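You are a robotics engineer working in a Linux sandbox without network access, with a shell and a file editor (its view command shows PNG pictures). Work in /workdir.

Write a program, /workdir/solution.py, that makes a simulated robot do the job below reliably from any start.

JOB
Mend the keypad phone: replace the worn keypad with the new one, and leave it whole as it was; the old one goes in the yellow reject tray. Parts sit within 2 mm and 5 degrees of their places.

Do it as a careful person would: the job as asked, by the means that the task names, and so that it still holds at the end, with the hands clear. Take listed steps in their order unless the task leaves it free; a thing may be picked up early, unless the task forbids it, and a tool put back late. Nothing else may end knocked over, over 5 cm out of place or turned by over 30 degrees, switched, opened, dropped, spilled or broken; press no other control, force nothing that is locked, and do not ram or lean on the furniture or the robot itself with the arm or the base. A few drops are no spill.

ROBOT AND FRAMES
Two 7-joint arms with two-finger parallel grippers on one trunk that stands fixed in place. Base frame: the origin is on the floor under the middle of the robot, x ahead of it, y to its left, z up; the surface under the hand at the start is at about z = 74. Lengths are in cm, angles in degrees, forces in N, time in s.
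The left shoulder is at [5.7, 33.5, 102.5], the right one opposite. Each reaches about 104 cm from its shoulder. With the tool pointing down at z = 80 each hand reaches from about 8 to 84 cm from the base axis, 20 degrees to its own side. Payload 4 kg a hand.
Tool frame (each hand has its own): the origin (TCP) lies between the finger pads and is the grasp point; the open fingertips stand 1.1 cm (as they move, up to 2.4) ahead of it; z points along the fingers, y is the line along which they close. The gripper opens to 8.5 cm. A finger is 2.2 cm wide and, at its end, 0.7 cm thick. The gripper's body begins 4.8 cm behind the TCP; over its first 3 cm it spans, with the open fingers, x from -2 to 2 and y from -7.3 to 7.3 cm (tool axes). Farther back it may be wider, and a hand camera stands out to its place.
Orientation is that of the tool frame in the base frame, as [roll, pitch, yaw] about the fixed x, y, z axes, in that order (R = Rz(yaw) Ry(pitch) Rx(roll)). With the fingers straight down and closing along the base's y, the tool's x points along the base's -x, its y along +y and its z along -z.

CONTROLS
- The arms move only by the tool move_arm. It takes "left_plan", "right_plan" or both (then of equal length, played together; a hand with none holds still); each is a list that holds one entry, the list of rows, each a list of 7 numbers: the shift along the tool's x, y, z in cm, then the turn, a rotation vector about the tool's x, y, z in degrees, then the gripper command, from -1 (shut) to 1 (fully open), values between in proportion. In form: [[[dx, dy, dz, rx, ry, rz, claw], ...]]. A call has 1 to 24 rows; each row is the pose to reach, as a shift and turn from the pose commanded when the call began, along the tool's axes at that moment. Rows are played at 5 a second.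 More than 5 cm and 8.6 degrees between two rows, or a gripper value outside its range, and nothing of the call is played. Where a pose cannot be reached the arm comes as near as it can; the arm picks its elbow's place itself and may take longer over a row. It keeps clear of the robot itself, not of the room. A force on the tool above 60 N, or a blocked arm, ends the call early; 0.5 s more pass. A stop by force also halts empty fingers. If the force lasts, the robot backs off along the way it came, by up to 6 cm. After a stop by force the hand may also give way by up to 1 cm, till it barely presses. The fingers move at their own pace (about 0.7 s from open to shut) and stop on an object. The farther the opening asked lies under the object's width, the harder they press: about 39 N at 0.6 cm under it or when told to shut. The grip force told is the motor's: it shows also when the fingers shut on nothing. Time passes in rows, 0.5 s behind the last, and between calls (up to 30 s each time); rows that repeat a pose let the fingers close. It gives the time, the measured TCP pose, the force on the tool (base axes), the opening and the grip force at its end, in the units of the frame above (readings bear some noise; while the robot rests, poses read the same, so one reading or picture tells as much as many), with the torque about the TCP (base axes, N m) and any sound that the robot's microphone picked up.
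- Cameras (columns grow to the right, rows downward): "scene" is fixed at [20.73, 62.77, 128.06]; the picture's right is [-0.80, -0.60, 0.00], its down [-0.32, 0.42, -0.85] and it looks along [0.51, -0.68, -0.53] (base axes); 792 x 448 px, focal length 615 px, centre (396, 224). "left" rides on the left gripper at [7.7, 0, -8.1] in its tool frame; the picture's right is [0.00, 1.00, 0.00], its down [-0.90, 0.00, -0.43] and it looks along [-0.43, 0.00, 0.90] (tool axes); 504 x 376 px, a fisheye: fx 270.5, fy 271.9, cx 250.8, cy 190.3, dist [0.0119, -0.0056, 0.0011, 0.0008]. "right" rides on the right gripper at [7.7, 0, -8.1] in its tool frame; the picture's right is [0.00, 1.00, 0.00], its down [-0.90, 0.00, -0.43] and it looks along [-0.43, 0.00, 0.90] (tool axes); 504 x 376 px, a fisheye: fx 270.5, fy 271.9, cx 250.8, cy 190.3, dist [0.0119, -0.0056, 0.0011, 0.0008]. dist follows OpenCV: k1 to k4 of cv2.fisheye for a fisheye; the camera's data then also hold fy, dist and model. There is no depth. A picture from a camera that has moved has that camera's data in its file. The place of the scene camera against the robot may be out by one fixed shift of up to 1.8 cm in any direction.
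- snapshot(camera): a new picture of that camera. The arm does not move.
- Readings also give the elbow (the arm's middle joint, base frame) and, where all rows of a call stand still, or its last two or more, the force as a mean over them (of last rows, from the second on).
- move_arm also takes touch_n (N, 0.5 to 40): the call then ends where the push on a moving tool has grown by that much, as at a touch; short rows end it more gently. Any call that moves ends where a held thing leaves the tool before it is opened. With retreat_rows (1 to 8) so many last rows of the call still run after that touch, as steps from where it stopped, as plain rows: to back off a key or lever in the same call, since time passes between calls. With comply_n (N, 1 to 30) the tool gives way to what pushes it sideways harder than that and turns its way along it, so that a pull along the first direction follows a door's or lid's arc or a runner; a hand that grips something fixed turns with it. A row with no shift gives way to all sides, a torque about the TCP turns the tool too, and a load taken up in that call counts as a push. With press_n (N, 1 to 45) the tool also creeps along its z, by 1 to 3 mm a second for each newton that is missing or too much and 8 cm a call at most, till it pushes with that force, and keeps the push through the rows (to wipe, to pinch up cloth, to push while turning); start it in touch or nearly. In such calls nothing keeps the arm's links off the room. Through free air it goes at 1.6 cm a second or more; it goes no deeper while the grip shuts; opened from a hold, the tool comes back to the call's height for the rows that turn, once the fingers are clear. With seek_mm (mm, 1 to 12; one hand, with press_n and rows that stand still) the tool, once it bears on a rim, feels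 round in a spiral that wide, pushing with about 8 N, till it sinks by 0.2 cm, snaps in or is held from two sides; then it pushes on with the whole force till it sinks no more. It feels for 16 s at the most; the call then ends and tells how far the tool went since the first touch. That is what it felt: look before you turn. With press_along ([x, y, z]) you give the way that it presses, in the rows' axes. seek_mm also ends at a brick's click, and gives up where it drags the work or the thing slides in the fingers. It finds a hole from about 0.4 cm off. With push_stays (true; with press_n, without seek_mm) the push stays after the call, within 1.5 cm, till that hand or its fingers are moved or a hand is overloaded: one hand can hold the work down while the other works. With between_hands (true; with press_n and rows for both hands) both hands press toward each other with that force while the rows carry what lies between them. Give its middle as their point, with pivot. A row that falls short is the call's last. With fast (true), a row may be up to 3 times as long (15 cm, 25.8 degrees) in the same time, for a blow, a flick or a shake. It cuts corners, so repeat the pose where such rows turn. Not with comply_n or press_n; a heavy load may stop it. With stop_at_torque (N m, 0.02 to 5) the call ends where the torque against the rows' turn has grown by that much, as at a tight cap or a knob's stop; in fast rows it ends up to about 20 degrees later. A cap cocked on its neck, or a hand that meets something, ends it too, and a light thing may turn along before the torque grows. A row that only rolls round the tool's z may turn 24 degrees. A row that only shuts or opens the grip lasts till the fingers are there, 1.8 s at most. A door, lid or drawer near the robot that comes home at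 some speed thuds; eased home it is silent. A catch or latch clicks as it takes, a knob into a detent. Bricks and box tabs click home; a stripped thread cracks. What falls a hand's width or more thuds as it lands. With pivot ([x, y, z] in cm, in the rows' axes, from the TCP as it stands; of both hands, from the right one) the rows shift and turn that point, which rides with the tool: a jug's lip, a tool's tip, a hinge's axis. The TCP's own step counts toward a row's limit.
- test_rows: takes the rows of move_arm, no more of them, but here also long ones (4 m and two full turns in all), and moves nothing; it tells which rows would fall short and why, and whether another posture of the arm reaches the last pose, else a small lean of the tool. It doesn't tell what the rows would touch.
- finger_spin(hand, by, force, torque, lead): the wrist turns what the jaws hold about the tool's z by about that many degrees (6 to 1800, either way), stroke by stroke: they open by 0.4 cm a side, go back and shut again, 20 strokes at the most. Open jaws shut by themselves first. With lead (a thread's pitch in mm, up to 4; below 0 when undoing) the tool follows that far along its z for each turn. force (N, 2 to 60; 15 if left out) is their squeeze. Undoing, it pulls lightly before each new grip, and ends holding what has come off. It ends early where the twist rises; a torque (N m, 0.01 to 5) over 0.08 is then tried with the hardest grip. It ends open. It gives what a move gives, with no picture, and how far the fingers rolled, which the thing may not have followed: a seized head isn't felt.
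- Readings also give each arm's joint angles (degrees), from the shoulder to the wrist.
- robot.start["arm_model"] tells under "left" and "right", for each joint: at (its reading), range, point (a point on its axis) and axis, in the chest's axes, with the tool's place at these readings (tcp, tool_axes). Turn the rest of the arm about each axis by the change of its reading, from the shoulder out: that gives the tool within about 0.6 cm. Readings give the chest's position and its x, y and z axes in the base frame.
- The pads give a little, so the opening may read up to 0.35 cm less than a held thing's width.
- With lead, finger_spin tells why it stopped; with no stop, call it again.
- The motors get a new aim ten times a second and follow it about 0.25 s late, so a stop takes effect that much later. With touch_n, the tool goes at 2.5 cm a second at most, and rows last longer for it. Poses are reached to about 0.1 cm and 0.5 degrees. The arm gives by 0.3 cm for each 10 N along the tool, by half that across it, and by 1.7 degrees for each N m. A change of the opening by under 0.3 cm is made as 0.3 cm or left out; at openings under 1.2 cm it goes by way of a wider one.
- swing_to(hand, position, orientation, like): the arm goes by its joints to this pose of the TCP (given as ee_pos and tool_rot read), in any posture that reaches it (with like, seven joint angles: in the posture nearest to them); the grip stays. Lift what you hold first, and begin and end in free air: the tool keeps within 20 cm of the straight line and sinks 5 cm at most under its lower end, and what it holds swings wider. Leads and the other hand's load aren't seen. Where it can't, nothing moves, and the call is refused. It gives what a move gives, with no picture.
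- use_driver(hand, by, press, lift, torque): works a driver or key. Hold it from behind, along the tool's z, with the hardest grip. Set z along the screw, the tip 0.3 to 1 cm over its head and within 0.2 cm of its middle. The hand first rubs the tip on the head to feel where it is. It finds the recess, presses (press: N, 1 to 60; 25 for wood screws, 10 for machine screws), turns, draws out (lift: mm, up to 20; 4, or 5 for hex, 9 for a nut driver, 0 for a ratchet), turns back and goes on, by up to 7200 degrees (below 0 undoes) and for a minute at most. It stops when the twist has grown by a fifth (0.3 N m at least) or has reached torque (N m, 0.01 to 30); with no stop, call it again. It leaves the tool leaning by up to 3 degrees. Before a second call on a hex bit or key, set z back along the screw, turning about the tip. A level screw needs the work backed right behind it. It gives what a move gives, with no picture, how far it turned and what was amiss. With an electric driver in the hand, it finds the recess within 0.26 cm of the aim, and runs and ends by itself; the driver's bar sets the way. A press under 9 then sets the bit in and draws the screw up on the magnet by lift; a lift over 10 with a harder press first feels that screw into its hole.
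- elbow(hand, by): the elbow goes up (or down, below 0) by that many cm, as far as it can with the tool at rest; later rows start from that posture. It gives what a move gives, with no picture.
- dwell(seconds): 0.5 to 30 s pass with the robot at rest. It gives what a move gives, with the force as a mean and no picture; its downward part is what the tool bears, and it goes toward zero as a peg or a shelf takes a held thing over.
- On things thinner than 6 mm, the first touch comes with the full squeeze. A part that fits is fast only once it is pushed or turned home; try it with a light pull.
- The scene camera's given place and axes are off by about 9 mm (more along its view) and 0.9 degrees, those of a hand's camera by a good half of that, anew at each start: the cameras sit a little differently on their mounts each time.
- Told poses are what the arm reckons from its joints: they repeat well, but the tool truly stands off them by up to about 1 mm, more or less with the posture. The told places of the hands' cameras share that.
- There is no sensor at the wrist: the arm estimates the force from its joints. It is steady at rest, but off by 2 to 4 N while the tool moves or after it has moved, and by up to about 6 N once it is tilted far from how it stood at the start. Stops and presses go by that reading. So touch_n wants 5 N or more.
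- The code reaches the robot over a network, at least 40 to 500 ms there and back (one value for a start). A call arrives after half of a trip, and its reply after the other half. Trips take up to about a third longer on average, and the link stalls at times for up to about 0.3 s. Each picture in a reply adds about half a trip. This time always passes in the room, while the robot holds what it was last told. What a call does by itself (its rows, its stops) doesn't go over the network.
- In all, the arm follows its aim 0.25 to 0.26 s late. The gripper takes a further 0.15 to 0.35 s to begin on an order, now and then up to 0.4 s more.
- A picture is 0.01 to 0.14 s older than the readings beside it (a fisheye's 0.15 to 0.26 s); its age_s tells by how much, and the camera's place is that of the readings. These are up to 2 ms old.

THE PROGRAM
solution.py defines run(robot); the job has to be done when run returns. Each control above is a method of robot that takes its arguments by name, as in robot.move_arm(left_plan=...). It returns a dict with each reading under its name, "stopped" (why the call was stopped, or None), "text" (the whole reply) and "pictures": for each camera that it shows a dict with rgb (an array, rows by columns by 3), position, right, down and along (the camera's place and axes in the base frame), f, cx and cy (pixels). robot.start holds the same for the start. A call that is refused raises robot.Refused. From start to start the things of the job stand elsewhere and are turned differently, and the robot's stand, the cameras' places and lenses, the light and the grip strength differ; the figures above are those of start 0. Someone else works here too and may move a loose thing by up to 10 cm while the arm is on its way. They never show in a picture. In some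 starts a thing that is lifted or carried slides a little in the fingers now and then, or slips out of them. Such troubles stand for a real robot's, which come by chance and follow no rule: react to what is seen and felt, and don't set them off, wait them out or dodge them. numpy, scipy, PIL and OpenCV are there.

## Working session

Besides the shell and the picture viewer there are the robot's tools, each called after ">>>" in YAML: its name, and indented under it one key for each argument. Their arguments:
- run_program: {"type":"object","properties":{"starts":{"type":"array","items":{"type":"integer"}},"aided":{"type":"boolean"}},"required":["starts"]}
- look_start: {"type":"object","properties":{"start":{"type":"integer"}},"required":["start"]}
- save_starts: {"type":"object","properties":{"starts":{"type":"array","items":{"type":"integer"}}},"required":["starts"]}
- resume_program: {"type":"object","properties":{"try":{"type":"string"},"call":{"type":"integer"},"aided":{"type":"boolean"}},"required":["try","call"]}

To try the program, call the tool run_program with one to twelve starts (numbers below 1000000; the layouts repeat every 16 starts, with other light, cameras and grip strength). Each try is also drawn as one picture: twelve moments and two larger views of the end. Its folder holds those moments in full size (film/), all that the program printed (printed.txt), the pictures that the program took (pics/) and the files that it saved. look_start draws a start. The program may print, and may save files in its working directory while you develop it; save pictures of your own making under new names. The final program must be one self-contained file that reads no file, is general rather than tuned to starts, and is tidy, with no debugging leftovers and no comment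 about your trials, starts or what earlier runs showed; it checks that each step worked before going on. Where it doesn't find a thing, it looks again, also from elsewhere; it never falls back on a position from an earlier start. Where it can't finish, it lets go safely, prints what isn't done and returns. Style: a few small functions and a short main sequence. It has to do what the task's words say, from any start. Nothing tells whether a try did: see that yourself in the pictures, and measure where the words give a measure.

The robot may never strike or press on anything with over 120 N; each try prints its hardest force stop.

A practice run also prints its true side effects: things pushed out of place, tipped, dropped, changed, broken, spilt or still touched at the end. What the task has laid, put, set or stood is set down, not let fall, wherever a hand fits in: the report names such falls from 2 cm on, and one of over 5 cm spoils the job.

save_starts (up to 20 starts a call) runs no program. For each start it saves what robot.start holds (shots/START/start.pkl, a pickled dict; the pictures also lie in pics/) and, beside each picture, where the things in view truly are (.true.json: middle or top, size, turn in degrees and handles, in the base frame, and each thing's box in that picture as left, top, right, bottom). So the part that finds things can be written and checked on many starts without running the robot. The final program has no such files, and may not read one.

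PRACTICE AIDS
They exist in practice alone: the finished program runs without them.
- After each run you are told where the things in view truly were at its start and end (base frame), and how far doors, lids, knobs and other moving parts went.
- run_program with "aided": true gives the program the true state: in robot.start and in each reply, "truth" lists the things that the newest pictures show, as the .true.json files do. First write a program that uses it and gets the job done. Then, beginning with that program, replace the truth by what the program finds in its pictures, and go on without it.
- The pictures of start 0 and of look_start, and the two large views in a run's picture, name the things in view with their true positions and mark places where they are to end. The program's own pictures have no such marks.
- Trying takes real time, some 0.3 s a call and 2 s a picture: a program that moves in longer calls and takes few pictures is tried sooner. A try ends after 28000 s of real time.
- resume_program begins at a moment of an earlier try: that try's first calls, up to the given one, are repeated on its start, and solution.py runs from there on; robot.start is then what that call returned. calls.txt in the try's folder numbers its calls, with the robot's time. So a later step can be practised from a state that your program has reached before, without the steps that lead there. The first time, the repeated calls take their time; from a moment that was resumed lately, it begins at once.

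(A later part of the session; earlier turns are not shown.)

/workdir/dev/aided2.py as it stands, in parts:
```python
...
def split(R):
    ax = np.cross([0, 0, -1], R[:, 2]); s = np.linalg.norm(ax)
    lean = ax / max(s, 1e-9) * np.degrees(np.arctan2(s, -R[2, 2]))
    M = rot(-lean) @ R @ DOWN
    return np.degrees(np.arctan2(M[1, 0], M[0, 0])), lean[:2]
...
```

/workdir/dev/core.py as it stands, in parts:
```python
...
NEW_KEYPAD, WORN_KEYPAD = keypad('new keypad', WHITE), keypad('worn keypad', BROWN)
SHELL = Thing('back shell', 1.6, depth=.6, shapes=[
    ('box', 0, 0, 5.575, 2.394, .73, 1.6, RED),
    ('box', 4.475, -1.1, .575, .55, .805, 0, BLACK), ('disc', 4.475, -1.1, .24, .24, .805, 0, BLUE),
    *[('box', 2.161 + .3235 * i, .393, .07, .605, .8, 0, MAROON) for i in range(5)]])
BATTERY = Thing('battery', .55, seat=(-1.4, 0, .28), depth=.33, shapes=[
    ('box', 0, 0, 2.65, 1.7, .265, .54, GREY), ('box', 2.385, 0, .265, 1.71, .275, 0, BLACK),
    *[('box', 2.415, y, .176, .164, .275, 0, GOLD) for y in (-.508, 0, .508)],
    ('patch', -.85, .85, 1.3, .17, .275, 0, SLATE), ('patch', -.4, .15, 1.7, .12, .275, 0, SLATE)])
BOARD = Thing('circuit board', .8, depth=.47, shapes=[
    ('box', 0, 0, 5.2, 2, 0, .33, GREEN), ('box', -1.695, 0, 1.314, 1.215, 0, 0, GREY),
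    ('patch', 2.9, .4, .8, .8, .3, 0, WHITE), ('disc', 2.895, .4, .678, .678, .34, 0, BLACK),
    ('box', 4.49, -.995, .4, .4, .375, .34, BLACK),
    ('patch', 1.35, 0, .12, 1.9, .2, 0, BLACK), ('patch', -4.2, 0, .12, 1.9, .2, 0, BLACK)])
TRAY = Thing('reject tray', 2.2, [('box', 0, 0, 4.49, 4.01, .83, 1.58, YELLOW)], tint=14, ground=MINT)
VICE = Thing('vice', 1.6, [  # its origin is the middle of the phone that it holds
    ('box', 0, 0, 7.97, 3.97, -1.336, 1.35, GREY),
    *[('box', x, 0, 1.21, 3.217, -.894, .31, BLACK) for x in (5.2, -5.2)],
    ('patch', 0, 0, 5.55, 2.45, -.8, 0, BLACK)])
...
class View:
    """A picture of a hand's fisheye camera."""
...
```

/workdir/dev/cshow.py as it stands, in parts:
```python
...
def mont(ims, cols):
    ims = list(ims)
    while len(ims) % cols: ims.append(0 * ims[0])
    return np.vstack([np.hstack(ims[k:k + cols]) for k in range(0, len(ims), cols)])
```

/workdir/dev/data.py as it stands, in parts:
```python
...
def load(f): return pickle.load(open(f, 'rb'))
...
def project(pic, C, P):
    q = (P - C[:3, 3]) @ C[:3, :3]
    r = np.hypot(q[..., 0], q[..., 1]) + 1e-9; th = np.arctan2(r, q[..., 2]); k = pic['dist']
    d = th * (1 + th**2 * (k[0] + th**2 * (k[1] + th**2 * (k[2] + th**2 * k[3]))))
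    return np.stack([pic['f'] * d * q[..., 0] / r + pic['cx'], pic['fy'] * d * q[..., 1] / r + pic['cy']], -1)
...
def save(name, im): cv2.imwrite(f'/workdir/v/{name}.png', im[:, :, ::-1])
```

>>> run_program:
  starts: [32,33,34,37,38,39,40,42,43,47]
  aided: true

```text
start 32: the program ran to its end; ended at 277 s after 141 calls; force stops 0; side effects: none; picture: runs/024_start32/film.png
truly, at the start (base frame, cm): new keypad middle [59.5, 26.5, 75.7], turned -90.0 degrees; front shell middle [60.5, 11.5, 77.0], turned -90.0 degrees; back shell middle [60.5, 11.5, 77.6], turned -90.0 degrees; tray top [69.0, -7.5, 75.0], turned -90.0 degrees; phone vice middle [60.5, 10.3, 75.7], turned -90.0 degrees; yellow reject tray middle [69.0, -7.5, 75.7], turned -90.0 degrees; green job board middle [63.5, 11.5, 74.6], turned -90.0 degrees; shop t-shirt middle [72.8, 64.9, 74.2], its own corners (two of the hem, then the upper outer ends) [[89.4, 88.1, 74.2], [56.1, 88.1, 74.2], [47.5, 53.4, 74.3], [98.0, 53.4, 74.3]], the middle of its top edge [72.8, 44.6, 74.2], 100% lying open; keypad leaflet middle [87.7, 13.2, 87.3], turned -88.0 degrees
truly, at the end (base frame, cm): new keypad middle [59.5, 26.5, 75.7], turned -90.0 degrees; circuit board middle [53.6, 5.0, 75.4], turned -83.0 degrees; slim battery middle [54.2, 9.8, 74.9], turned -97.0 degrees; front shell middle [60.5, 11.5, 77.0], turned -90.0 degrees; back shell middle [46.6, 24.5, 74.8], turned -90.0 degrees; worn keypad middle [60.5, 14.4, 76.8], turned -90.0 degrees; tray top [69.0, -7.5, 75.0], turned -90.0 degrees; phone vice middle [60.5, 10.3, 75.7], turned -90.0 degrees; green job board middle [63.5, 11.5, 74.6], turned -90.0 degrees; yellow reject tray middle [69.0, -7.5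, 75.7], turned -90.0 degrees; keypad leaflet middle [87.7, 13.2, 87.3], turned -88.0 degrees
Starting over: induced drop.
Starting over: induced drop.
Starting over: the fingers did not get hold of the circuit board.
Starting over: the fingers did not get hold of the circuit board.
Starting over: the fingers did not get hold of the circuit board.
Starting over: the fingers did not get hold of the circuit board.
Starting over: the fingers did not get hold of the circuit board.
Starting over: the fingers did not get hold of the circuit board.
Starting over: the fingers did not get hold of the circuit board.
Starting over: the fingers did not get hold of the circuit board.
Starting over: the fingers did not get hold of the circuit board.
Starting over: the fingers did not get hold of the circuit board.
Starting over: the fingers did not get hold of the circuit board.
Stopped: the circuit board does not get there. Not put in place: worn keypad, new keypad, circuit board, battery, back shell

start 33: the program ran to its end; ended at 662 s after 350 calls; force stops 0; side effects: none; picture: runs/024_start33/film.png
truly, at the start (base frame, cm): new keypad middle [69.5, 11.5, 75.7], turned -90.0 degrees; front shell middle [70.5, -3.5, 77.0], turned -90.0 degrees; back shell middle [70.5, -3.5, 77.6], turned -90.0 degrees; tray top [79.0, -22.5, 75.0], turned -90.0 degrees; phone vice middle [70.5, -4.7, 75.7], turned -90.0 degrees; yellow reject tray middle [79.0, -22.5, 75.7], turned -90.0 degrees; green job board middle [73.5, -3.5, 74.6], turned -90.0 degrees
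truly, at the end (base frame, cm): new keypad middle [70.5, -0.6, 76.8], turned -90.0 degrees; front shell middle [70.5, -3.5, 77.0], turned -90.0 degrees; back shell middle [70.5, -3.5, 77.6], turned -90.0 degrees; worn keypad middle [79.3, -22.3, 75.4], turned 9.0 degrees; tray top [79.0, -22.5, 75.0], turned -90.0 degrees; yellow reject tray middle [79.0, -22.5, 75.7], turned -90.0 degrees; phone vice middle [70.5, -4.7, 75.7], turned -90.0 degrees; green job board middle [73.5, -3.5, 74.6], turned -90.0 degrees; keypad leaflet middle [95.9, 0.1, 87.3], turned -90.0 degrees; microfibre cloth middle [48.3, 61.2, 75.8], its own corners [[45.5, 64.6, 74.1], [41.1, 54.6, 74.1], [46.4, 54.8, 74.1], [59.2, 68.7, 74.1]], 35% lying open
Starting over: induced drop.
Starting over: induced drop.
Starting over: induced drop.
Starting over: induced drop.
Starting over: the fingers did not get hold of the battery.
Starting over: the fingers did not get hold of the battery.
Starting over: the fingers did not get hold of the battery.
Starting over: the fingers did not get hold of the battery.
Starting over: the fingers did not get hold of the back shell.
Starting over: the fingers did not get hold of the back shell.
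Starting over: induced drop.
Starting over: the fingers did not get hold of the back shell.
Starting over: the fingers did not get hold of the back shell.
Starting over: the fingers did not get hold of the back shell.
Starting over: the fingers did not get hold of the back shell.
Starting over: the fingers did not get hold of the back shell.
The phone is mended.

start 34: the program ran to its end; ended at 842 s after 429 calls; force stops 0; side effects: none; picture: runs/024_start34/film.png
truly, at the start (base frame, cm): new keypad middle [59.5, 11.5, 75.7], turned -90.0 degrees; front shell middle [60.5, -3.5, 77.0], turned -90.0 degrees; back shell middle [60.5, -3.5, 77.6], turned -90.0 degrees; tray top [69.0, -22.5, 75.0], turned -90.0 degrees; phone vice middle [60.5, -4.7, 75.7], turned -90.0 degrees; yellow reject tray middle [69.0, -22.5, 75.7], turned -90.0 degrees; green job board middle [63.5, -3.5, 74.6], turned -90.0 degrees; keypad leaflet middle [88.7, -2.3, 87.3], turned -89.0 degrees
truly, at the end (base frame, cm): new keypad middle [60.6, -0.6, 76.8], turned -90.0 degrees; circuit board middle [60.5, -3.5, 77.6], turned -90.0 degrees; slim battery middle [60.5, -2.0, 77.9], turned -90.0 degrees; front shell middle [60.5, -3.5, 77.0], turned -90.0 degrees; back shell middle [51.3, -7.1, 75.2], turned -82.0 degrees; worn keypad middle [69.4, -22.4, 75.4], turned 10.0 degrees; tray top [69.0, -22.5, 75.0], turned -90.0 degrees; phone vice middle [60.5, -4.7, 75.7], turned -90.0 degrees; green job board middle [63.5, -3.5, 74.6], turned -90.0 degrees; yellow reject tray middle [69.0, -22.5, 75.7], turned -90.0 degrees; microfibre cloth middle [38.3, 61.2, 75.8], its own corners [[35.5, 64.6, 74.1], [31.1, 54.6, 74.1], [36.4, 54.7, 74.1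], [49.2, 68.7, 74.1]], 35% lying open; keypad leaflet middle [88.7, -2.3, 87.3], turned -89.0 degrees
Starting over: induced drop.
Starting over: induced drop.
Starting over: induced drop.
Starting over: induced drop.
Starting over: induced drop.
Starting over: the fingers did not get hold of the circuit board.
Starting over: the circuit board slipped out.
Starting over: induced drop.
Starting over: the circuit board slipped out.
Starting over: the fingers did not get hold of the circuit board.
Starting over: the fingers did not get hold of the circuit board.
Starting over: the fingers did not get hold of the circuit board.
Starting over: induced drop.
Starting over: the fingers did not get hold of the battery.
Starting over: the fingers did not get hold of the battery.
Starting over: the fingers did not get hold of the battery.
Starting over: the fingers did not get hold of the battery.
Starting over: the fingers did not get hold of the battery.
Starting over: the fingers did not get hold of the battery.
Starting over: the fingers did not get hold of the battery.
Starting over: the fingers did not get hold of the battery.
Starting over: induced drop.
Stopped: the back shell is nowhere to be seen. Not put in place: back shell

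start 37: the program ran to its end; ended at 733 s after 377 calls; force stops 0; side effects: none; picture: runs/024_start37/film.png
truly, at the start (base frame, cm): new keypad middle [59.5, 21.5, 75.7], turned -90.0 degrees; front shell middle [60.5, 6.5, 77.0], turned -90.0 degrees; back shell middle [60.5, 6.5, 77.6], turned -90.0 degrees; tray top [69.0, -12.5, 75.0], turned -90.0 degrees; yellow reject tray middle [69.0, -12.5, 75.7], turned -90.0 degrees; phone vice middle [60.5, 5.3, 75.7], turned -90.0 degrees; green job board middle [63.5, 6.5, 74.6], turned -90.0 degrees
truly, at the end (base frame, cm): new keypad middle [60.5, 9.4, 76.8], turned -90.0 degrees; circuit board middle [60.5, 6.5, 77.6], turned -90.0 degrees; slim battery middle [60.5, 7.9, 77.9], turned -90.0 degrees; front shell middle [60.5, 6.5, 77.0], turned -90.0 degrees; back shell middle [54.1, 12.1, 75.4], turned -90.0 degrees; worn keypad middle [69.8, -13.0, 75.4], turned -26.0 degrees; tray top [69.0, -12.5, 75.0], turned -90.0 degrees; phone vice middle [60.5, 5.3, 75.7], turned -90.0 degrees; green job board middle [63.5, 6.5, 74.6], turned -90.0 degrees; yellow reject tray middle [69.0, -12.5, 75.7], turned -90.0 degrees; keypad leaflet middle [87.5, 13.6, 87.3], turned -86.0 degrees
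Starting over: induced drop.
Starting over: induced drop.
Starting over: induced drop.
Starting over: induced drop.
Starting over: induced drop.
Starting over: the fingers did not get hold of the battery.
Starting over: the fingers did not get hold of the battery.
Starting over: the fingers did not get hold of the battery.
Starting over: induced drop.
Starting over: the fingers did not get hold of the back shell.
Starting over: the fingers did not get hold of the back shell.
Starting over: the fingers did not get hold of the back shell.
Starting over: the fingers did not get hold of the back shell.
Starting over: the fingers did not get hold of the back shell.
Starting over: the fingers did not get hold of the back shell.
Starting over: the fingers did not get hold of the back shell.
Starting over: the fingers did not get hold of the back shell.
Starting over: the fingers did not get hold of the back shell.
Starting over: the fingers did not get hold of the back shell.
Starting over: the fingers did not get hold of the back shell.
Stopped: the back shell does not get there. Not put in place: back shell

start 38: the program ran to its end; ended at 748 s after 367 calls; force stops 0; side effects: none; picture: runs/024_start38/film.png
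truly, at the start (base frame, cm): new keypad middle [59.5, 6.5, 75.7], turned -90.0 degrees; front shell middle [60.5, -8.5, 77.0], turned -90.0 degrees; back shell middle [60.5, -8.5, 77.6], turned -90.0 degrees; tray top [69.0, -27.5, 75.0], turned -90.0 degrees; yellow reject tray middle [69.0, -27.5, 75.7], turned -90.0 degrees; phone vice middle [60.5, -9.7, 75.7], turned -90.0 degrees; green job board middle [63.5, -8.5, 74.6], turned -90.0 degrees; keypad leaflet middle [87.4, -17.4, 87.3], turned -92.0 degrees
truly, at the end (base frame, cm): new keypad middle [60.5, -5.6, 76.8], turned -90.0 degrees; circuit board middle [60.5, -8.5, 77.6], turned -90.0 degrees; slim battery middle [50.6, 1.2, 74.3], turned -91.0 degrees; front shell middle [60.5, -8.5, 77.0], turned -90.0 degrees; back shell middle [46.6, -21.5, 74.8], turned -90.0 degrees; worn keypad middle [69.1, -27.5, 75.4], turned 5.0 degrees; tray top [69.0, -27.5, 75.0], turned -90.0 degrees; phone vice middle [60.5, -9.7, 75.7], turned -90.0 degrees; green job board middle [63.5, -8.5, 74.6], turned -90.0 degrees; yellow reject tray middle [69.0, -27.5, 75.7], turned -90.0 degrees; microfibre cloth middle [38.4, 56.1, 75.8], its own corners [[35.5, 59.6, 74.1], [31.1, 49.6, 74.1], [36.4, 49.7, 74.1], [49.2, 63.7, 74.1]], 35% lying open; keypad leaflet middle [87.4, -17.4, 87.3], turned -92.0 degrees
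Starting over: induced drop.
Starting over: the fingers did not get hold of the back shell.
Starting over: the fingers did not get hold of the back shell.
Starting over: the fingers did not get hold of the back shell.
Starting over: the fingers did not get hold of the back shell.
Starting over: induced drop.
Starting over: induced drop.
Starting over: induced drop.
Starting over: the fingers did not get hold of the circuit board.
Starting over: the fingers did not get hold of the circuit board.
Starting over: induced drop.
Starting over: induced drop.
Starting over: induced drop.
Starting over: the fingers did not get hold of the battery.
Starting over: the fingers did not get hold of the battery.
Starting over: the fingers did not get hold of the battery.
Starting over: the fingers did not get hold of the battery.
Starting over: the fingers did not get hold of the battery.
Starting over: the fingers did not get hold of the battery.
Starting over: induced drop.
Starting over: the fingers did not get hold of the battery.
Starting over: the fingers did not get hold of the battery.
Starting over: the fingers did not get hold of the battery.
Starting over: the fingers did not get hold of the battery.
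Starting over: the fingers did not get hold of the battery.
Stopped: the battery does not get there. Not put in place: battery, back shell

start 39: the program ran to its end; ended at 209 s after 69 calls; force stops 0; side effects: none; picture: runs/024_start39/film.png
truly, at the start (base frame, cm): new keypad middle [64.5, 21.5, 75.7], turned -90.0 degrees; front shell middle [65.5, 6.5, 77.0], turned -90.0 degrees; back shell middle [65.5, 6.5, 77.6], turned -90.0 degrees; tray top [74.0, -12.5, 75.0], turned -90.0 degrees; phone vice middle [65.5, 5.3, 75.7], turned -90.0 degrees; green job board middle [68.5, 6.5, 74.6], turned -90.0 degrees
truly, at the end (base frame, cm): new keypad middle [64.5, 21.5, 75.7], turned -90.0 degrees; circuit board middle [65.5, 6.5, 77.6], turned -90.0 degrees; slim battery middle [58.3, 3.5, 74.9], turned -91.0 degrees; front shell middle [65.5, 6.5, 77.0], turned -90.0 degrees; back shell middle [51.5, 19.5, 74.8], turned -90.0 degrees; worn keypad middle [65.5, 9.4, 76.8], turned -90.0 degrees; tray top [74.0, -12.5, 75.0], turned -90.0 degrees; phone vice middle [65.5, 5.3, 75.7], turned -90.0 degrees; green job board middle [68.5, 6.5, 74.6], turned -90.0 degrees; yellow reject tray middle [74.0, -12.5, 75.7], turned -90.0 degrees; keypad leaflet middle [92.9, 0.3, 87.3], turned -95.0 degrees
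Starting over: induced drop.
Stopped: the battery is nowhere to be seen. Not put in place: worn keypad, new keypad, circuit board, battery, back shell

start 40: the program ran to its end; ended at 706 s after 382 calls; force stops 0; side effects: none; picture: runs/024_start40/film.png
truly, at the start (base frame, cm): new keypad middle [64.5, 6.5, 75.7], turned -90.0 degrees; front shell middle [65.5, -8.5, 77.0], turned -90.0 degrees; back shell middle [65.5, -8.5, 77.6], turned -90.0 degrees; tray top [74.0, -27.5, 75.0], turned -90.0 degrees; phone vice middle [65.5, -9.7, 75.7], turned -90.0 degrees; yellow reject tray middle [74.0, -27.5, 75.7], turned -90.0 degrees; green job board middle [68.5, -8.5, 74.6], turned -90.0 degrees
truly, at the end (base frame, cm): new keypad middle [65.6, -5.6, 76.8], turned -90.0 degrees; front shell middle [65.5, -8.5, 77.0], turned -90.0 degrees; back shell middle [65.5, -8.5, 77.6], turned -90.0 degrees; worn keypad middle [73.9, -27.3, 75.4], turned 4.0 degrees; tray top [74.0, -27.5, 75.0], turned -90.0 degrees; yellow reject tray middle [74.0, -27.5, 75.7], turned -90.0 degrees; phone vice middle [65.5, -9.7, 75.7], turned -90.0 degrees; green job board middle [68.5, -8.5, 74.6], turned -90.0 degrees; keypad leaflet middle [93.4, -7.9, 87.3], turned -89.0 degrees; microfibre cloth middle [43.3, 56.2, 75.8], its own corners [[40.5, 59.6, 74.1], [36.1, 49.6, 74.1], [41.4, 49.8, 74.1], [54.2, 63.7, 74.1]], 35% lying open
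Starting over: induced drop.
Starting over: induced drop.
Starting over: the fingers did not get hold of the battery.
Starting over: the fingers did not get hold of the battery.
Starting over: induced drop.
Starting over: induced drop.
Starting over: induced drop.
Starting over: induced drop.
Starting over: the fingers did not get hold of the circuit board.
Starting over: the fingers did not get hold of the circuit board.
Starting over: the fingers did not get hold of the circuit board.
Starting over: the fingers did not get hold of the battery.
Starting over: the fingers did not get hold of the battery.
Starting over: the fingers did not get hold of the battery.
Starting over: the fingers did not get hold of the battery.
Starting over: the fingers did not get hold of the battery.
Starting over: the fingers did not get hold of the battery.
Starting over: the fingers did not get hold of the back shell.
Starting over: the fingers did not get hold of the back shell.
Starting over: induced drop.
The phone is mended.

start 42: the program ran to its end; ended at 582 s after 277 calls; force stops 0; side effects: none; picture: runs/024_start42/film.png
truly, at the start (base frame, cm): new keypad middle [64.5, 16.5, 75.7], turned -90.0 degrees; front shell middle [65.5, 1.5, 77.0], turned -90.0 degrees; back shell middle [65.5, 1.5, 77.6], turned -90.0 degrees; tray top [74.0, -17.5, 75.0], turned -90.0 degrees; yellow reject tray middle [74.0, -17.5, 75.7], turned -90.0 degrees; phone vice middle [65.5, 0.3, 75.7], turned -90.0 degrees; green job board middle [68.5, 1.5, 74.6], turned -90.0 degrees
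truly, at the end (base frame, cm): new keypad middle [65.5, 4.4, 76.8], turned -90.0 degrees; circuit board middle [60.7, 1.5, 76.2], turned -90.0 degrees; slim battery middle [51.5, -11.5, 74.3], turned -90.0 degrees; front shell middle [65.5, 1.5, 77.0], turned -90.0 degrees; back shell middle [51.5, 14.5, 74.8], turned -90.0 degrees; worn keypad middle [74.3, -17.7, 75.4], turned -38.0 degrees; tray top [74.0, -17.5, 75.0], turned -90.0 degrees; phone vice middle [65.5, 0.3, 75.7], turned -90.0 degrees; green job board middle [68.5, 1.5, 74.6], turned -90.0 degrees; yellow reject tray middle [74.0, -17.5, 75.7], turned -90.0 degrees; keypad leaflet middle [92.7, 10.7, 87.3], turned -85.0 degrees
Starting over: induced drop.
Starting over: induced drop.
Starting over: induced drop.
Starting over: induced drop.
Starting over: induced drop.
Starting over: the fingers did not get hold of the circuit board.
Starting over: the fingers did not get hold of the circuit board.
Starting over: the fingers did not get hold of the circuit board.
Starting over: the fingers did not get hold of the circuit board.
Starting over: the fingers did not get hold of the circuit board.
Starting over: the fingers did not get hold of the circuit board.
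Starting over: the fingers did not get hold of the circuit board.
Starting over: the fingers did not get hold of the circuit board.
Starting over: the fingers did not get hold of the circuit board.
Starting over: the fingers did not get hold of the circuit board.
Starting over: the fingers did not get hold of the circuit board.
Stopped: the circuit board does not get there. Not put in place: circuit board, battery, back shell

start 43: the program ran to its end; ended at 512 s after 240 calls; force stops 0; side effects: none; picture: runs/024_start43/film.png
truly, at the start (base frame, cm): new keypad middle [69.5, 21.5, 75.7], turned -90.0 degrees; front shell middle [70.5, 6.5, 77.0], turned -90.0 degrees; back shell middle [70.5, 6.5, 77.6], turned -90.0 degrees; tray top [79.0, -12.5, 75.0], turned -90.0 degrees
truly, at the end (base frame, cm): front shell middle [70.5, 6.5, 77.0], turned -90.0 degrees; back shell middle [70.5, 6.5, 77.6], turned -90.0 degrees; worn keypad middle [79.4, -12.7, 75.4], turned -32.0 degrees; tray top [79.0, -12.5, 75.0], turned -90.0 degrees; yellow reject tray middle [79.0, -12.5, 75.7], turned -90.0 degrees; keypad leaflet middle [96.5, 0.7, 87.3], turned -91.0 degrees; phone vice middle [70.5, 5.3, 75.7], turned -90.0 degrees; green job board middle [73.5, 6.5, 74.6], turned -90.0 degrees
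Starting over: induced drop.
Starting over: induced drop.
Starting over: induced drop.
Starting over: induced drop.
The phone is mended.

start 47: the program ran to its end; ended at 393 s after 193 calls; force stops 0; side effects: none; picture: runs/024_start47/film.png
truly, at the start (base frame, cm): new keypad middle [69.5, 26.5, 75.7], turned -90.0 degrees; front shell middle [70.5, 11.5, 77.0], turned -90.0 degrees; back shell middle [70.5, 11.5, 77.6], turned -90.0 degrees; tray top [79.0, -7.5, 75.0], turned -90.0 degrees; phone vice middle [70.5, 10.3, 75.7], turned -90.0 degrees; green job board middle [73.5, 11.5, 74.6], turned -90.0 degrees
truly, at the end (base frame, cm): new keypad middle [69.5, 26.5, 75.7], turned -90.0 degrees; circuit board middle [63.9, 6.5, 75.5], turned -85.0 degrees; slim battery middle [64.8, 7.2, 74.9], turned -90.0 degrees; front shell middle [70.5, 11.5, 77.0], turned -90.0 degrees; back shell middle [56.5, 24.5, 74.8], turned -90.0 degrees; worn keypad middle [70.5, 14.4, 76.8], turned -90.0 degrees; tray top [79.0, -7.5, 75.0], turned -90.0 degrees; phone vice middle [70.5, 10.3, 75.7], turned -90.0 degrees; green job board middle [73.5, 11.5, 74.6], turned -90.0 degrees; yellow reject tray middle [79.0, -7.5, 75.7], turned -90.0 degrees; keypad leaflet middle [96.9, 17.2, 87.3], turned -88.0 degrees
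Starting over: induced drop.
Starting over: the fingers did not get hold of the battery.
Starting over: the fingers did not get hold of the battery.
Starting over: the fingers did not get hold of the battery.
Starting over: the fingers did not get hold of the battery.
Starting over: the fingers did not get hold of the battery.
Starting over: the fingers did not get hold of the battery.
Starting over: the fingers did not get hold of the battery.
Starting over: the fingers did not get hold of the battery.
Starting over: induced drop.
Starting over: the fingers did not get hold of the circuit board.
Starting over: the fingers did not get hold of the circuit board.
Starting over: the fingers did not get hold of the circuit board.
Starting over: the fingers did not get hold of the circuit board.
Starting over: the fingers did not get hold of the circuit board.
Starting over: the fingers did not get hold of the circuit board.
Starting over: the fingers did not get hold of the circuit board.
Starting over: the fingers did not get hold of the circuit board.
Starting over: the fingers did not get hold of the circuit board.
Starting over: the fingers did not get hold of the circuit board.
Starting over: the fingers did not get hold of the circuit board.
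Stopped: the circuit board does not get there. Not put in place: worn keypad, new keypad, circuit board, battery, back shell
```

```bash
cd /workdir && for s in 32 47 42 37; do echo == $s; grep -A3 FAULT runs/024_start$s/log.txt | grep -v "PRINT\|vice\|^--\|tray" | cut -c1-150; done; echo; sed -n '/FAULT drop battery/,$p' runs/024_start47/log.txt | grep -v "PRINT" | cut -c1-150 | head -30
```

```text
== 32
 100.8 #48 FAULT drop battery f 0.19
 105.3 #51    find battery [54.16 10.   74.49] yaw -97.4 tilt 3.0 q 0.98 | true [54.2, 9.8, 74.9] -97.0 0 | pic 14
 107.9 #53    find battery [54.25  9.79 74.83] yaw -96.8 tilt 0.0 q 0.97 | true [54.2, 9.8, 74.9] -97.0 0 | pic 15
 122.0 #61 FAULT drop circuit board f 0.50
 127.0 #64    find circuit board [53.6   5.03 75.33] yaw -83.6 tilt 4.1 q 0.96 | true [53.6, 5.0, 75.4] -83.0 4 | pic 17
 129.9 #66    find circuit board [53.62  5.02 75.39] yaw -83.6 tilt 4.1 q 0.97 | true [53.6, 5.0, 75.4] -83.0 4 | pic 18
== 47
 105.4 #51 FAULT drop battery f 0.40
 110.0 #54    find battery [65.5   7.52 75.11] yaw -90.6 tilt 34.9 q 0.91 | true [65.4, 7.3, 75.8] -90.0 39 | pic 14
 116.5 #56    find battery [65.39  8.18 73.5 ] yaw -88.7 tilt 31.4 q 0.74 | true [65.4, 7.3, 75.8] -90.0 39 | pic 15
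 234.9 #109 FAULT drop circuit board f 0.38
 239.3 #112    find circuit board [64.05  6.5  75.62] yaw -85.5 tilt 0.0 q 0.96 | true [63.9, 6.5, 75.5] -85.0 0 | pic 25
 242.0 #114    find circuit board [64.04  6.49 75.58] yaw -85.4 tilt 0.0 q 0.93 | true [63.9, 6.5, 75.5] -85.0 0 | pic 26
== 42
  83.5 #34 FAULT drop back shell f 0.34
  88.2 #37    find back shell [59.88  6.16 74.54] yaw -95.9 tilt 18.4 q 0.65 | true [60.3, 5.8, 76.4] -95.0 28 | pic 11
  91.8 #39    find back shell [60.2   5.74 76.49] yaw -95.3 tilt 28.1 q 1.00 | true [60.3, 5.8, 76.4] -95.0 28 | pic 12
 111.0 #45 FAULT drop back shell f 0.73
 115.8 #48    find back shell [54.78 12.17 75.18] yaw -83.7 tilt 6.4 q 1.00 | true [54.8, 12.2, 75.1] -83.0 6 | pic 13
 119.4 #50    find back shell [54.76 12.16 75.18] yaw -83.5 tilt 6.4 q 1.00 | true [54.8, 12.2, 75.1] -83.0 6 | pic 14
 192.9 #86 FAULT drop circuit board f 0.15
 197.1 #89    find circuit board [63.33  1.59 77.92] yaw -90.2 tilt 0.0 q 0.88 | true [63.4, 1.7, 77.9] -90.0 3 | pic 21
 205.5 #93    grip 3.0 -> 4.0 32.3 [0.8, -2.1, 2.2] z 79.72
 287.4 #136 FAULT drop new keypad f 0.44
 295.9 #141    find new keypad [64.84 11.31 75.89] yaw -90.3 tilt 27.6 q 1.00 | true [64.9, 11.4, 75.9] -90.0 28 | pic 33
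 352.5 #170 FAULT drop circuit board f 0.65
 360.8 #175    find circuit board [60.63  1.38 76.28] yaw -90.8 tilt 44.9 q 0.82 | true [60.7, 1.5, 76.2] -90.0 42 | pic 41
== 37
 170.1 #85 FAULT drop worn keypad f 0.45
 179.2 #90    find worn keypad [62.68  0.78 77.73] yaw -67.6 tilt 30.9 q 1.00 | true [62.7, 0.7, 77.7] -68.0 29 | pic 22
 191.4 #96 FAULT drop worn keypad f 0.83
 200.2 #100    find worn keypad None q 0.51 | true [64.0, -7.2, 76.2] -41.0 40 | pic 24
 291.4 #137 FAULT drop new keypad f 0.53
 298.9 #142    find new keypad None q 0.45 | true [60.1, 15.2, 76.2] -90.0 43 | pic 36
 397.7 #181 FAULT drop circuit board f 0.88
 404.9 #186    find circuit board [58.89  6.55 77.74] yaw -89.7 tilt 6.5 q 0.98 | true [58.8, 6.5, 77.9] -90.0 7 | pic 49
 448.6 #213 FAULT drop battery f 0.80
 456.2 #218    find battery [53.36  5.3  74.88] yaw -77.6 tilt 0.0 q 0.97 | true [53.3, 5.2, 74.9] -78.0 0 | pic 56
 551.9 #273 FAULT drop back shell f 0.56
 559.6 #278    find back shell [52.95 12.16 75.41] yaw -89.6 tilt 0.0 q 0.98 | true [52.9, 12.1, 75.4] -90.0 0 | pic 70

 105.4 #51 FAULT drop battery f 0.40
 110.0 #54    find battery [65.5   7.52 75.11] yaw -90.6 tilt 34.9 q 0.91 | true [65.4, 7.3, 75.8] -90.0 39 | pic 14
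 116.5 #56    find battery [65.39  8.18 73.5 ] yaw -88.7 tilt 31.4 q 0.74 | true [65.4, 7.3, 75.8] -90.0 39 | pic 15
 128.3 #61    find battery [65.02  7.92 73.74] yaw -88.3 tilt 29.3 q 0.82 | true [65.1, 7.2, 75.8] -89.0 35 | pic 16
 140.1 #66    find battery [65.02  7.8  73.97] yaw -88.6 tilt 29.3 q 0.81 | true [65.1, 7.2, 75.8] -90.0 35 | pic 17
 149.3 #71    find battery [65.06  7.71 74.18] yaw -88.5 tilt 29.3 q 0.86 | true [65.1, 7.1, 75.8] -90.0 35 | pic 18
 169.2 #78    find battery [65.08  7.72 74.17] yaw -88.5 tilt 31.2 q 0.83 | true [65.1, 7.1, 75.8] -90.0 35 | pic 19
 178.5 #83    find battery [65.03  7.68 74.13] yaw -88.9 tilt 31.2 q 0.82 | true [65.1, 7.1, 75.8] -90.0 35 | pic 20
 188.1 #88    find battery [65.01  7.7  74.17] yaw -89.1 tilt 31.2 q 0.79 | true [65.0, 7.1, 75.7] -90.0 34 | pic 21
 208.1 #95    find battery [64.88  7.67 74.18] yaw -89.1 tilt 31.2 q 0.79 | true [65.0, 7.1, 75.7] -90.0 34 | pic 22
 219.9 #100    find battery [64.89  7.23 74.92] yaw -90.1 tilt 0.0 q 0.92 | true [64.8, 7.2, 74.9] -90.0 0 | pic 23
 219.9 #100 DONE battery
 223.8 #103    find circuit board [70.58 11.6  77.69] yaw -90.1 tilt 0.0 q 0.92 | true [70.5, 11.5, 77.6] -90.0 0 | pic 24
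 232.1 #107    grip 3.0 -> 4.01 26.2 [-0.4, 0.6, 0.6] z 79.46
 233.8 #108 PICK circuit board w 4.01 hold [-0.    0.    1.77] [ 0.2  -0.2  -0.07] stretch 69.0
 234.9 #109 FAULT drop circuit board f 0.38
 239.3 #112    find circuit board [64.05  6.5  75.62] yaw -85.5 tilt 0.0 q 0.96 | true [63.9, 6.5, 75.5] -85.0 0 | pic 25
 242.0 #114    find circuit board [64.04  6.49 75.58] yaw -85.4 tilt 0.0 q 0.93 | true [63.9, 6.5, 75.5] -85.0 0 | pic 26
 249.7 #119    find circuit board [64.    6.52 75.62] yaw -85.3 tilt 0.0 q 0.94 | true [63.9, 6.5, 75.5] -85.0 0 | pic 27
 269.3 #127    find circuit board [64.    6.5  75.59] yaw -85.3 tilt 0.0 q 0.94 | true [63.9, 6.5, 75.5] -85.0 0 | pic 28
 279.0 #133    find circuit board [64.    6.44 75.62] yaw -85.3 tilt 0.0 q 0.95 | true [63.9, 6.5, 75.5] -85.0 0 | pic 29
 287.9 #139    find circuit board [64.04  6.52 75.64] yaw -85.4 tilt 0.0 q 0.94 | true [63.9, 6.5, 75.5] -85.0 0 | pic 30
 308.8 #148    find circuit board [64.    6.51 75.58] yaw -85.2 tilt 0.0 q 0.95 | true [63.9, 6.5, 75.5] -85.0 0 | pic 31
 329.4 #157    find circuit board [64.02  6.51 75.56] yaw -85.2 tilt 0.0 q 0.96 | true [63.9, 6.5, 75.5] -85.0 0 | pic 32
 338.0 #163    find circuit board [64.03  6.51 75.58] yaw -85.3 tilt 0.0 q 0.95 | true [63.9, 6.5, 75.5] -85.0 0 | pic 33
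 356.8 #171    find circuit board [64.02  6.51 75.57] yaw -85.3 tilt 0.0 q 0.92 | true [63.9, 6.5, 75.5] -85.0 0 | pic 34
 366.6 #177    find circuit board [64.01  6.52 75.58] yaw -85.3 tilt 0.0 q 0.93 | true [63.9, 6.5, 75.5] -85.0 0 | pic 35
 375.9 #183    find circuit board [64.02  6.48 75.61] yaw -85.3 tilt 0.0 q 0.93 | true [63.9, 6.5, 75.5] -85.0 0 | pic 36
 393.1 #191 joints left [ -65.8   19.4 -100.3   25.7   -9.5    8.4 -148.3] [ 48.5  73.7  24.4  99.9  83.6  96.1 161.5]
 393.1 #191 joints right [ -65.8   42.1 -103.6   86.3   41.9   92.   142.7] [ -65.3   47.3 -100.2   98.3   46.4  102.   147.7]
```

```bash
cd /workdir && cat dev/cshow.py; sed -n 1,40p dev/data.py; ls runs/024_start47 runs/024_start47/film | head -30; sed -n 60,75p runs/024_start47/calls.txt | cut -c1-250
```

```text
from core import *
def draw(view, thing, T, scale=3, box=None, reach=2):
    im = cv2.resize(view.lens['rgb'], None, fx=scale, fy=scale, interpolation=cv2.INTER_CUBIC)
    e = view.edges(thing, T, reach); uv = view.project(thing.outline((inv(T) @ view.tool @ view.mount)[:3, 3]), T)
    r = np.full(len(uv), np.nan); r[e[3]] = np.abs(view.misfit(e, T))
    for p, k in zip(uv, r):
        cv2.circle(im, tuple(int(v) for v in ((p + .5) * scale - .5) * 16), 20, (0, 255, 255) if k < .7 else (255, 0, 255) if k >= .7 else (255, 0, 0), -1, cv2.LINE_AA, 4)
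    if box:
        c = np.clip(((uv.min(0) + uv.max(0)) / 2 * scale).astype(int) - np.array(box) // 2, 0, np.array(im.shape[1::-1]) - box)
        im = im[c[1]:c[1] + box[1], c[0]:c[0] + box[0]]
    return im
def mont(ims, cols):
    ims = list(ims)
    while len(ims) % cols: ims.append(0 * ims[0])
    return np.vstack([np.hstack(ims[k:k + cols]) for k in range(0, len(ims), cols)])
import pickle, glob, numpy as np, cv2
from scipy.spatial.transform import Rotation as Rot
def rot(v): return Rot.from_rotvec(v, degrees=True).as_matrix()
def frame(p, R=np.eye(3)):
    T = np.eye(4); T[:3, :3] = R; T[:3, 3] = p; return T
inv = np.linalg.inv
def runs(pat='0*'): return sorted(glob.glob(f'/workdir/runs/{pat}/log.pkl'))
def load(f): return pickle.load(open(f, 'rb'))
def campose(pic): return frame(pic['position'], np.array([pic['right'], pic['down'], pic['along']]).T)
def project(pic, C, P):
    q = (P - C[:3, 3]) @ C[:3, :3]
    r = np.hypot(q[..., 0], q[..., 1]) + 1e-9; th = np.arctan2(r, q[..., 2]); k = pic['dist']
    d = th * (1 + th**2 * (k[0] + th**2 * (k[1] + th**2 * (k[2] + th**2 * k[3]))))
    return np.stack([pic['f'] * d * q[..., 0] / r + pic['cx'], pic['fy'] * d * q[..., 1] / r + pic['cy']], -1)
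def truepose(t):  # part frame: +x towards the base's -y end (ring / camera end)
    return frame(t['centre'], rot([0, 0, t['yaw']]))
def ortho(pic, C, T, z, hx, hy, ppc):
    xs = np.arange(-hx, hx, 1 / ppc); ys = np.arange(hy, -hy, -1 / ppc)
    X, Y = np.meshgrid(xs, ys); P = np.stack([X, Y, np.full_like(X, z)], -1) @ T[:3, :3].T + T[:3, 3]
    uv = project(pic, C, P).astype(np.float32)
    return cv2.remap(pic['rgb'], uv[..., 0], uv[..., 1], cv2.INTER_CUBIC)
def grid(im, hx, hy, ppc):
    im = im.copy()
    for x in range(-int(hx), int(hx) + 1):
        for y in range(-int(hy), int(hy) + 1):
            cv2.drawMarker(im, (int((x + hx) * ppc), int((hy - y) * ppc)), (255, 0, 255), cv2.MARKER_CROSS, 11 if x == y == 0 else 5, 1)
    return im
def save(name, im): cv2.imwrite(f'/workdir/v/{name}.png', im[:, :, ::-1])
runs/024_start47:
calls.txt
film
film.png
log.txt
pics
pics.pkl
printed.txt
solution.py

runs/024_start47/film:
00_0s.png
01_32s.png
02_50s.png
03_75s.png
04_96s.png
05_124s.png
06_148s.png
07_186s.png
08_220s.png
09_275s.png
10_328s.png
11_393s.png
60 125.1 s move_arm
61 128.3 s move_arm
62 128.4 s snapshot
63 133.1 s move_arm
64 135.8 s move_arm
65 136.9 s move_arm
66 140.1 s move_arm
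67 140.2 s snapshot
68 143.4 s move_arm
69 146.4 s move_arm
70 147.6 s move_arm
71 149.3 s move_arm
72 149.4 s snapshot
73 155.8 s move_arm
74 157.6 s move_arm
75 160.6 s move_arm
```

```bash
cd /workdir/dev && cat > pv.py <<'EOF'
import sys, pickle, cv2, numpy as np
from cshow import *
from data import save
# usage: pv.py name run:pic run:pic ...
ims = []
for a in sys.argv[2:]:
    r, k = a.split(':'); P = pickle.load(open(f'/workdir/runs/{r}/pics.pkl', 'rb'))[int(k)]
    im = P['pic']['rgb'].copy(); v = View(P['pic'], P['tool'], P['mount'], P['w'])
    things = {t.name: t for t in (SHELL, BATTERY, BOARD, NEW_KEYPAD, WORN_KEYPAD, TRAY, VICE)}
    for kind, name, args, T, mount in P['jobs']:
        if T is not None:
            for p in v.project(things[name].points, T)[::2]: cv2.circle(im, tuple((p * 16).astype(int)), 6, (0, 255, 255), -1, cv2.LINE_AA, 4)
    cv2.putText(im, a, (4, 14), 0, .5, (255, 255, 0), 1); ims.append(im)
save(sys.argv[1], mont(ims, 3))
EOF
python3 pv.py d1 024_start47:15 024_start47:26 024_start32:18 024_start42:41 024_start37:71 024_start39:14; grep -A12 FAULT ../runs/024_start39/log.txt | cut -c1-150;  grep -A12 "FAULT drop back" ../runs/024_start34/log.txt | tail -12| cut -c1-150
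```

```text
 118.3 #50 FAULT drop battery f 0.31
 118.3 #50 PRINT Starting over: induced drop.
 124.0 #53    find battery None q 0.58 | true [58.3, 3.5, 74.9] -91.0 180 | pic 14
 133.1 #55    find battery None q 0.57 | true [58.3, 3.5, 74.9] -91.0 180 | pic 15
 144.6 #57    find battery None q 0.59 | true [58.3, 3.5, 74.9] -91.0 180 | pic 16
 157.4 #59    find battery None q 0.60 | true [58.3, 3.5, 74.9] -91.0 180 | pic 17
 168.7 #61    find battery None q 0.59 | true [58.3, 3.5, 74.9] -91.0 180 | pic 18
 181.6 #63    find battery None q 0.58 | true [58.3, 3.5, 74.9] -91.0 180 | pic 19
 197.5 #66    find battery None q 0.58 | true [58.3, 3.5, 74.9] -91.0 180 | pic 20
 197.5 #66 PRINT Stopped: the battery is nowhere to be seen. Not put in place: worn keypad, new keypad, circuit board, battery, back shell
 208.9 #68 joints left [ -66.    21.5 -100.2   32.9    8.8   53.6 -140.5] [ 31.3  69.8 -12.5  99.1  58.4  97.1 158.5]
 208.9 #68 joints right [ -66.    42.3 -104.    86.4   41.9   92.   142.8] [ -65.5   47.5 -100.5   98.4   46.4  102.   147.7]
 208.9 #68 END cpu 79 pics 21
 750.8 #399 PRINT Starting over: induced drop.
 755.1 #402    find vice [60.53 -3.51 77.63] yaw -90.0 tilt 0.0 q 0.95 | true [60.5, -4.7, 75.7] -90.0 0 | pic 93
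 756.8 #404    find back shell None q 0.35 | true [51.3, -7.1, 75.2] -82.0 172 | pic 94
 770.8 #407    find back shell None q 0.31 | true [51.3, -7.1, 75.2] -82.0 172 | pic 95
 780.6 #409    find back shell None q 0.36 | true [51.3, -7.1, 75.2] -82.0 172 | pic 96
 791.8 #411    find back shell None q 0.37 | true [51.3, -7.1, 75.2] -82.0 172 | pic 97
 801.6 #413    find back shell None q 0.37 | true [51.3, -7.1, 75.2] -82.0 172 | pic 98
 818.5 #416    find back shell None q 0.38 | true [51.3, -7.1, 75.2] -82.0 172 | pic 99
 832.9 #419    find back shell None q 0.37 | true [51.3, -7.1, 75.2] -82.0 172 | pic 100
 832.9 #419 PRINT Stopped: the back shell is nowhere to be seen. Not put in place: back shell
 842.4 #421 joints left [ -65.8   34.3 -103.9   57.2   22.8   81.3  118.3] [  9.9  58.8 -42.8  98.4  53.2 101.9 147.7]
 842.4 #421 joints right [ -65.9   32.8 -100.4   33.5  -10.2  -29.2 -155.4] [ 98.4  81.9  75.8 124.3 118.7  92.  142.8]
```

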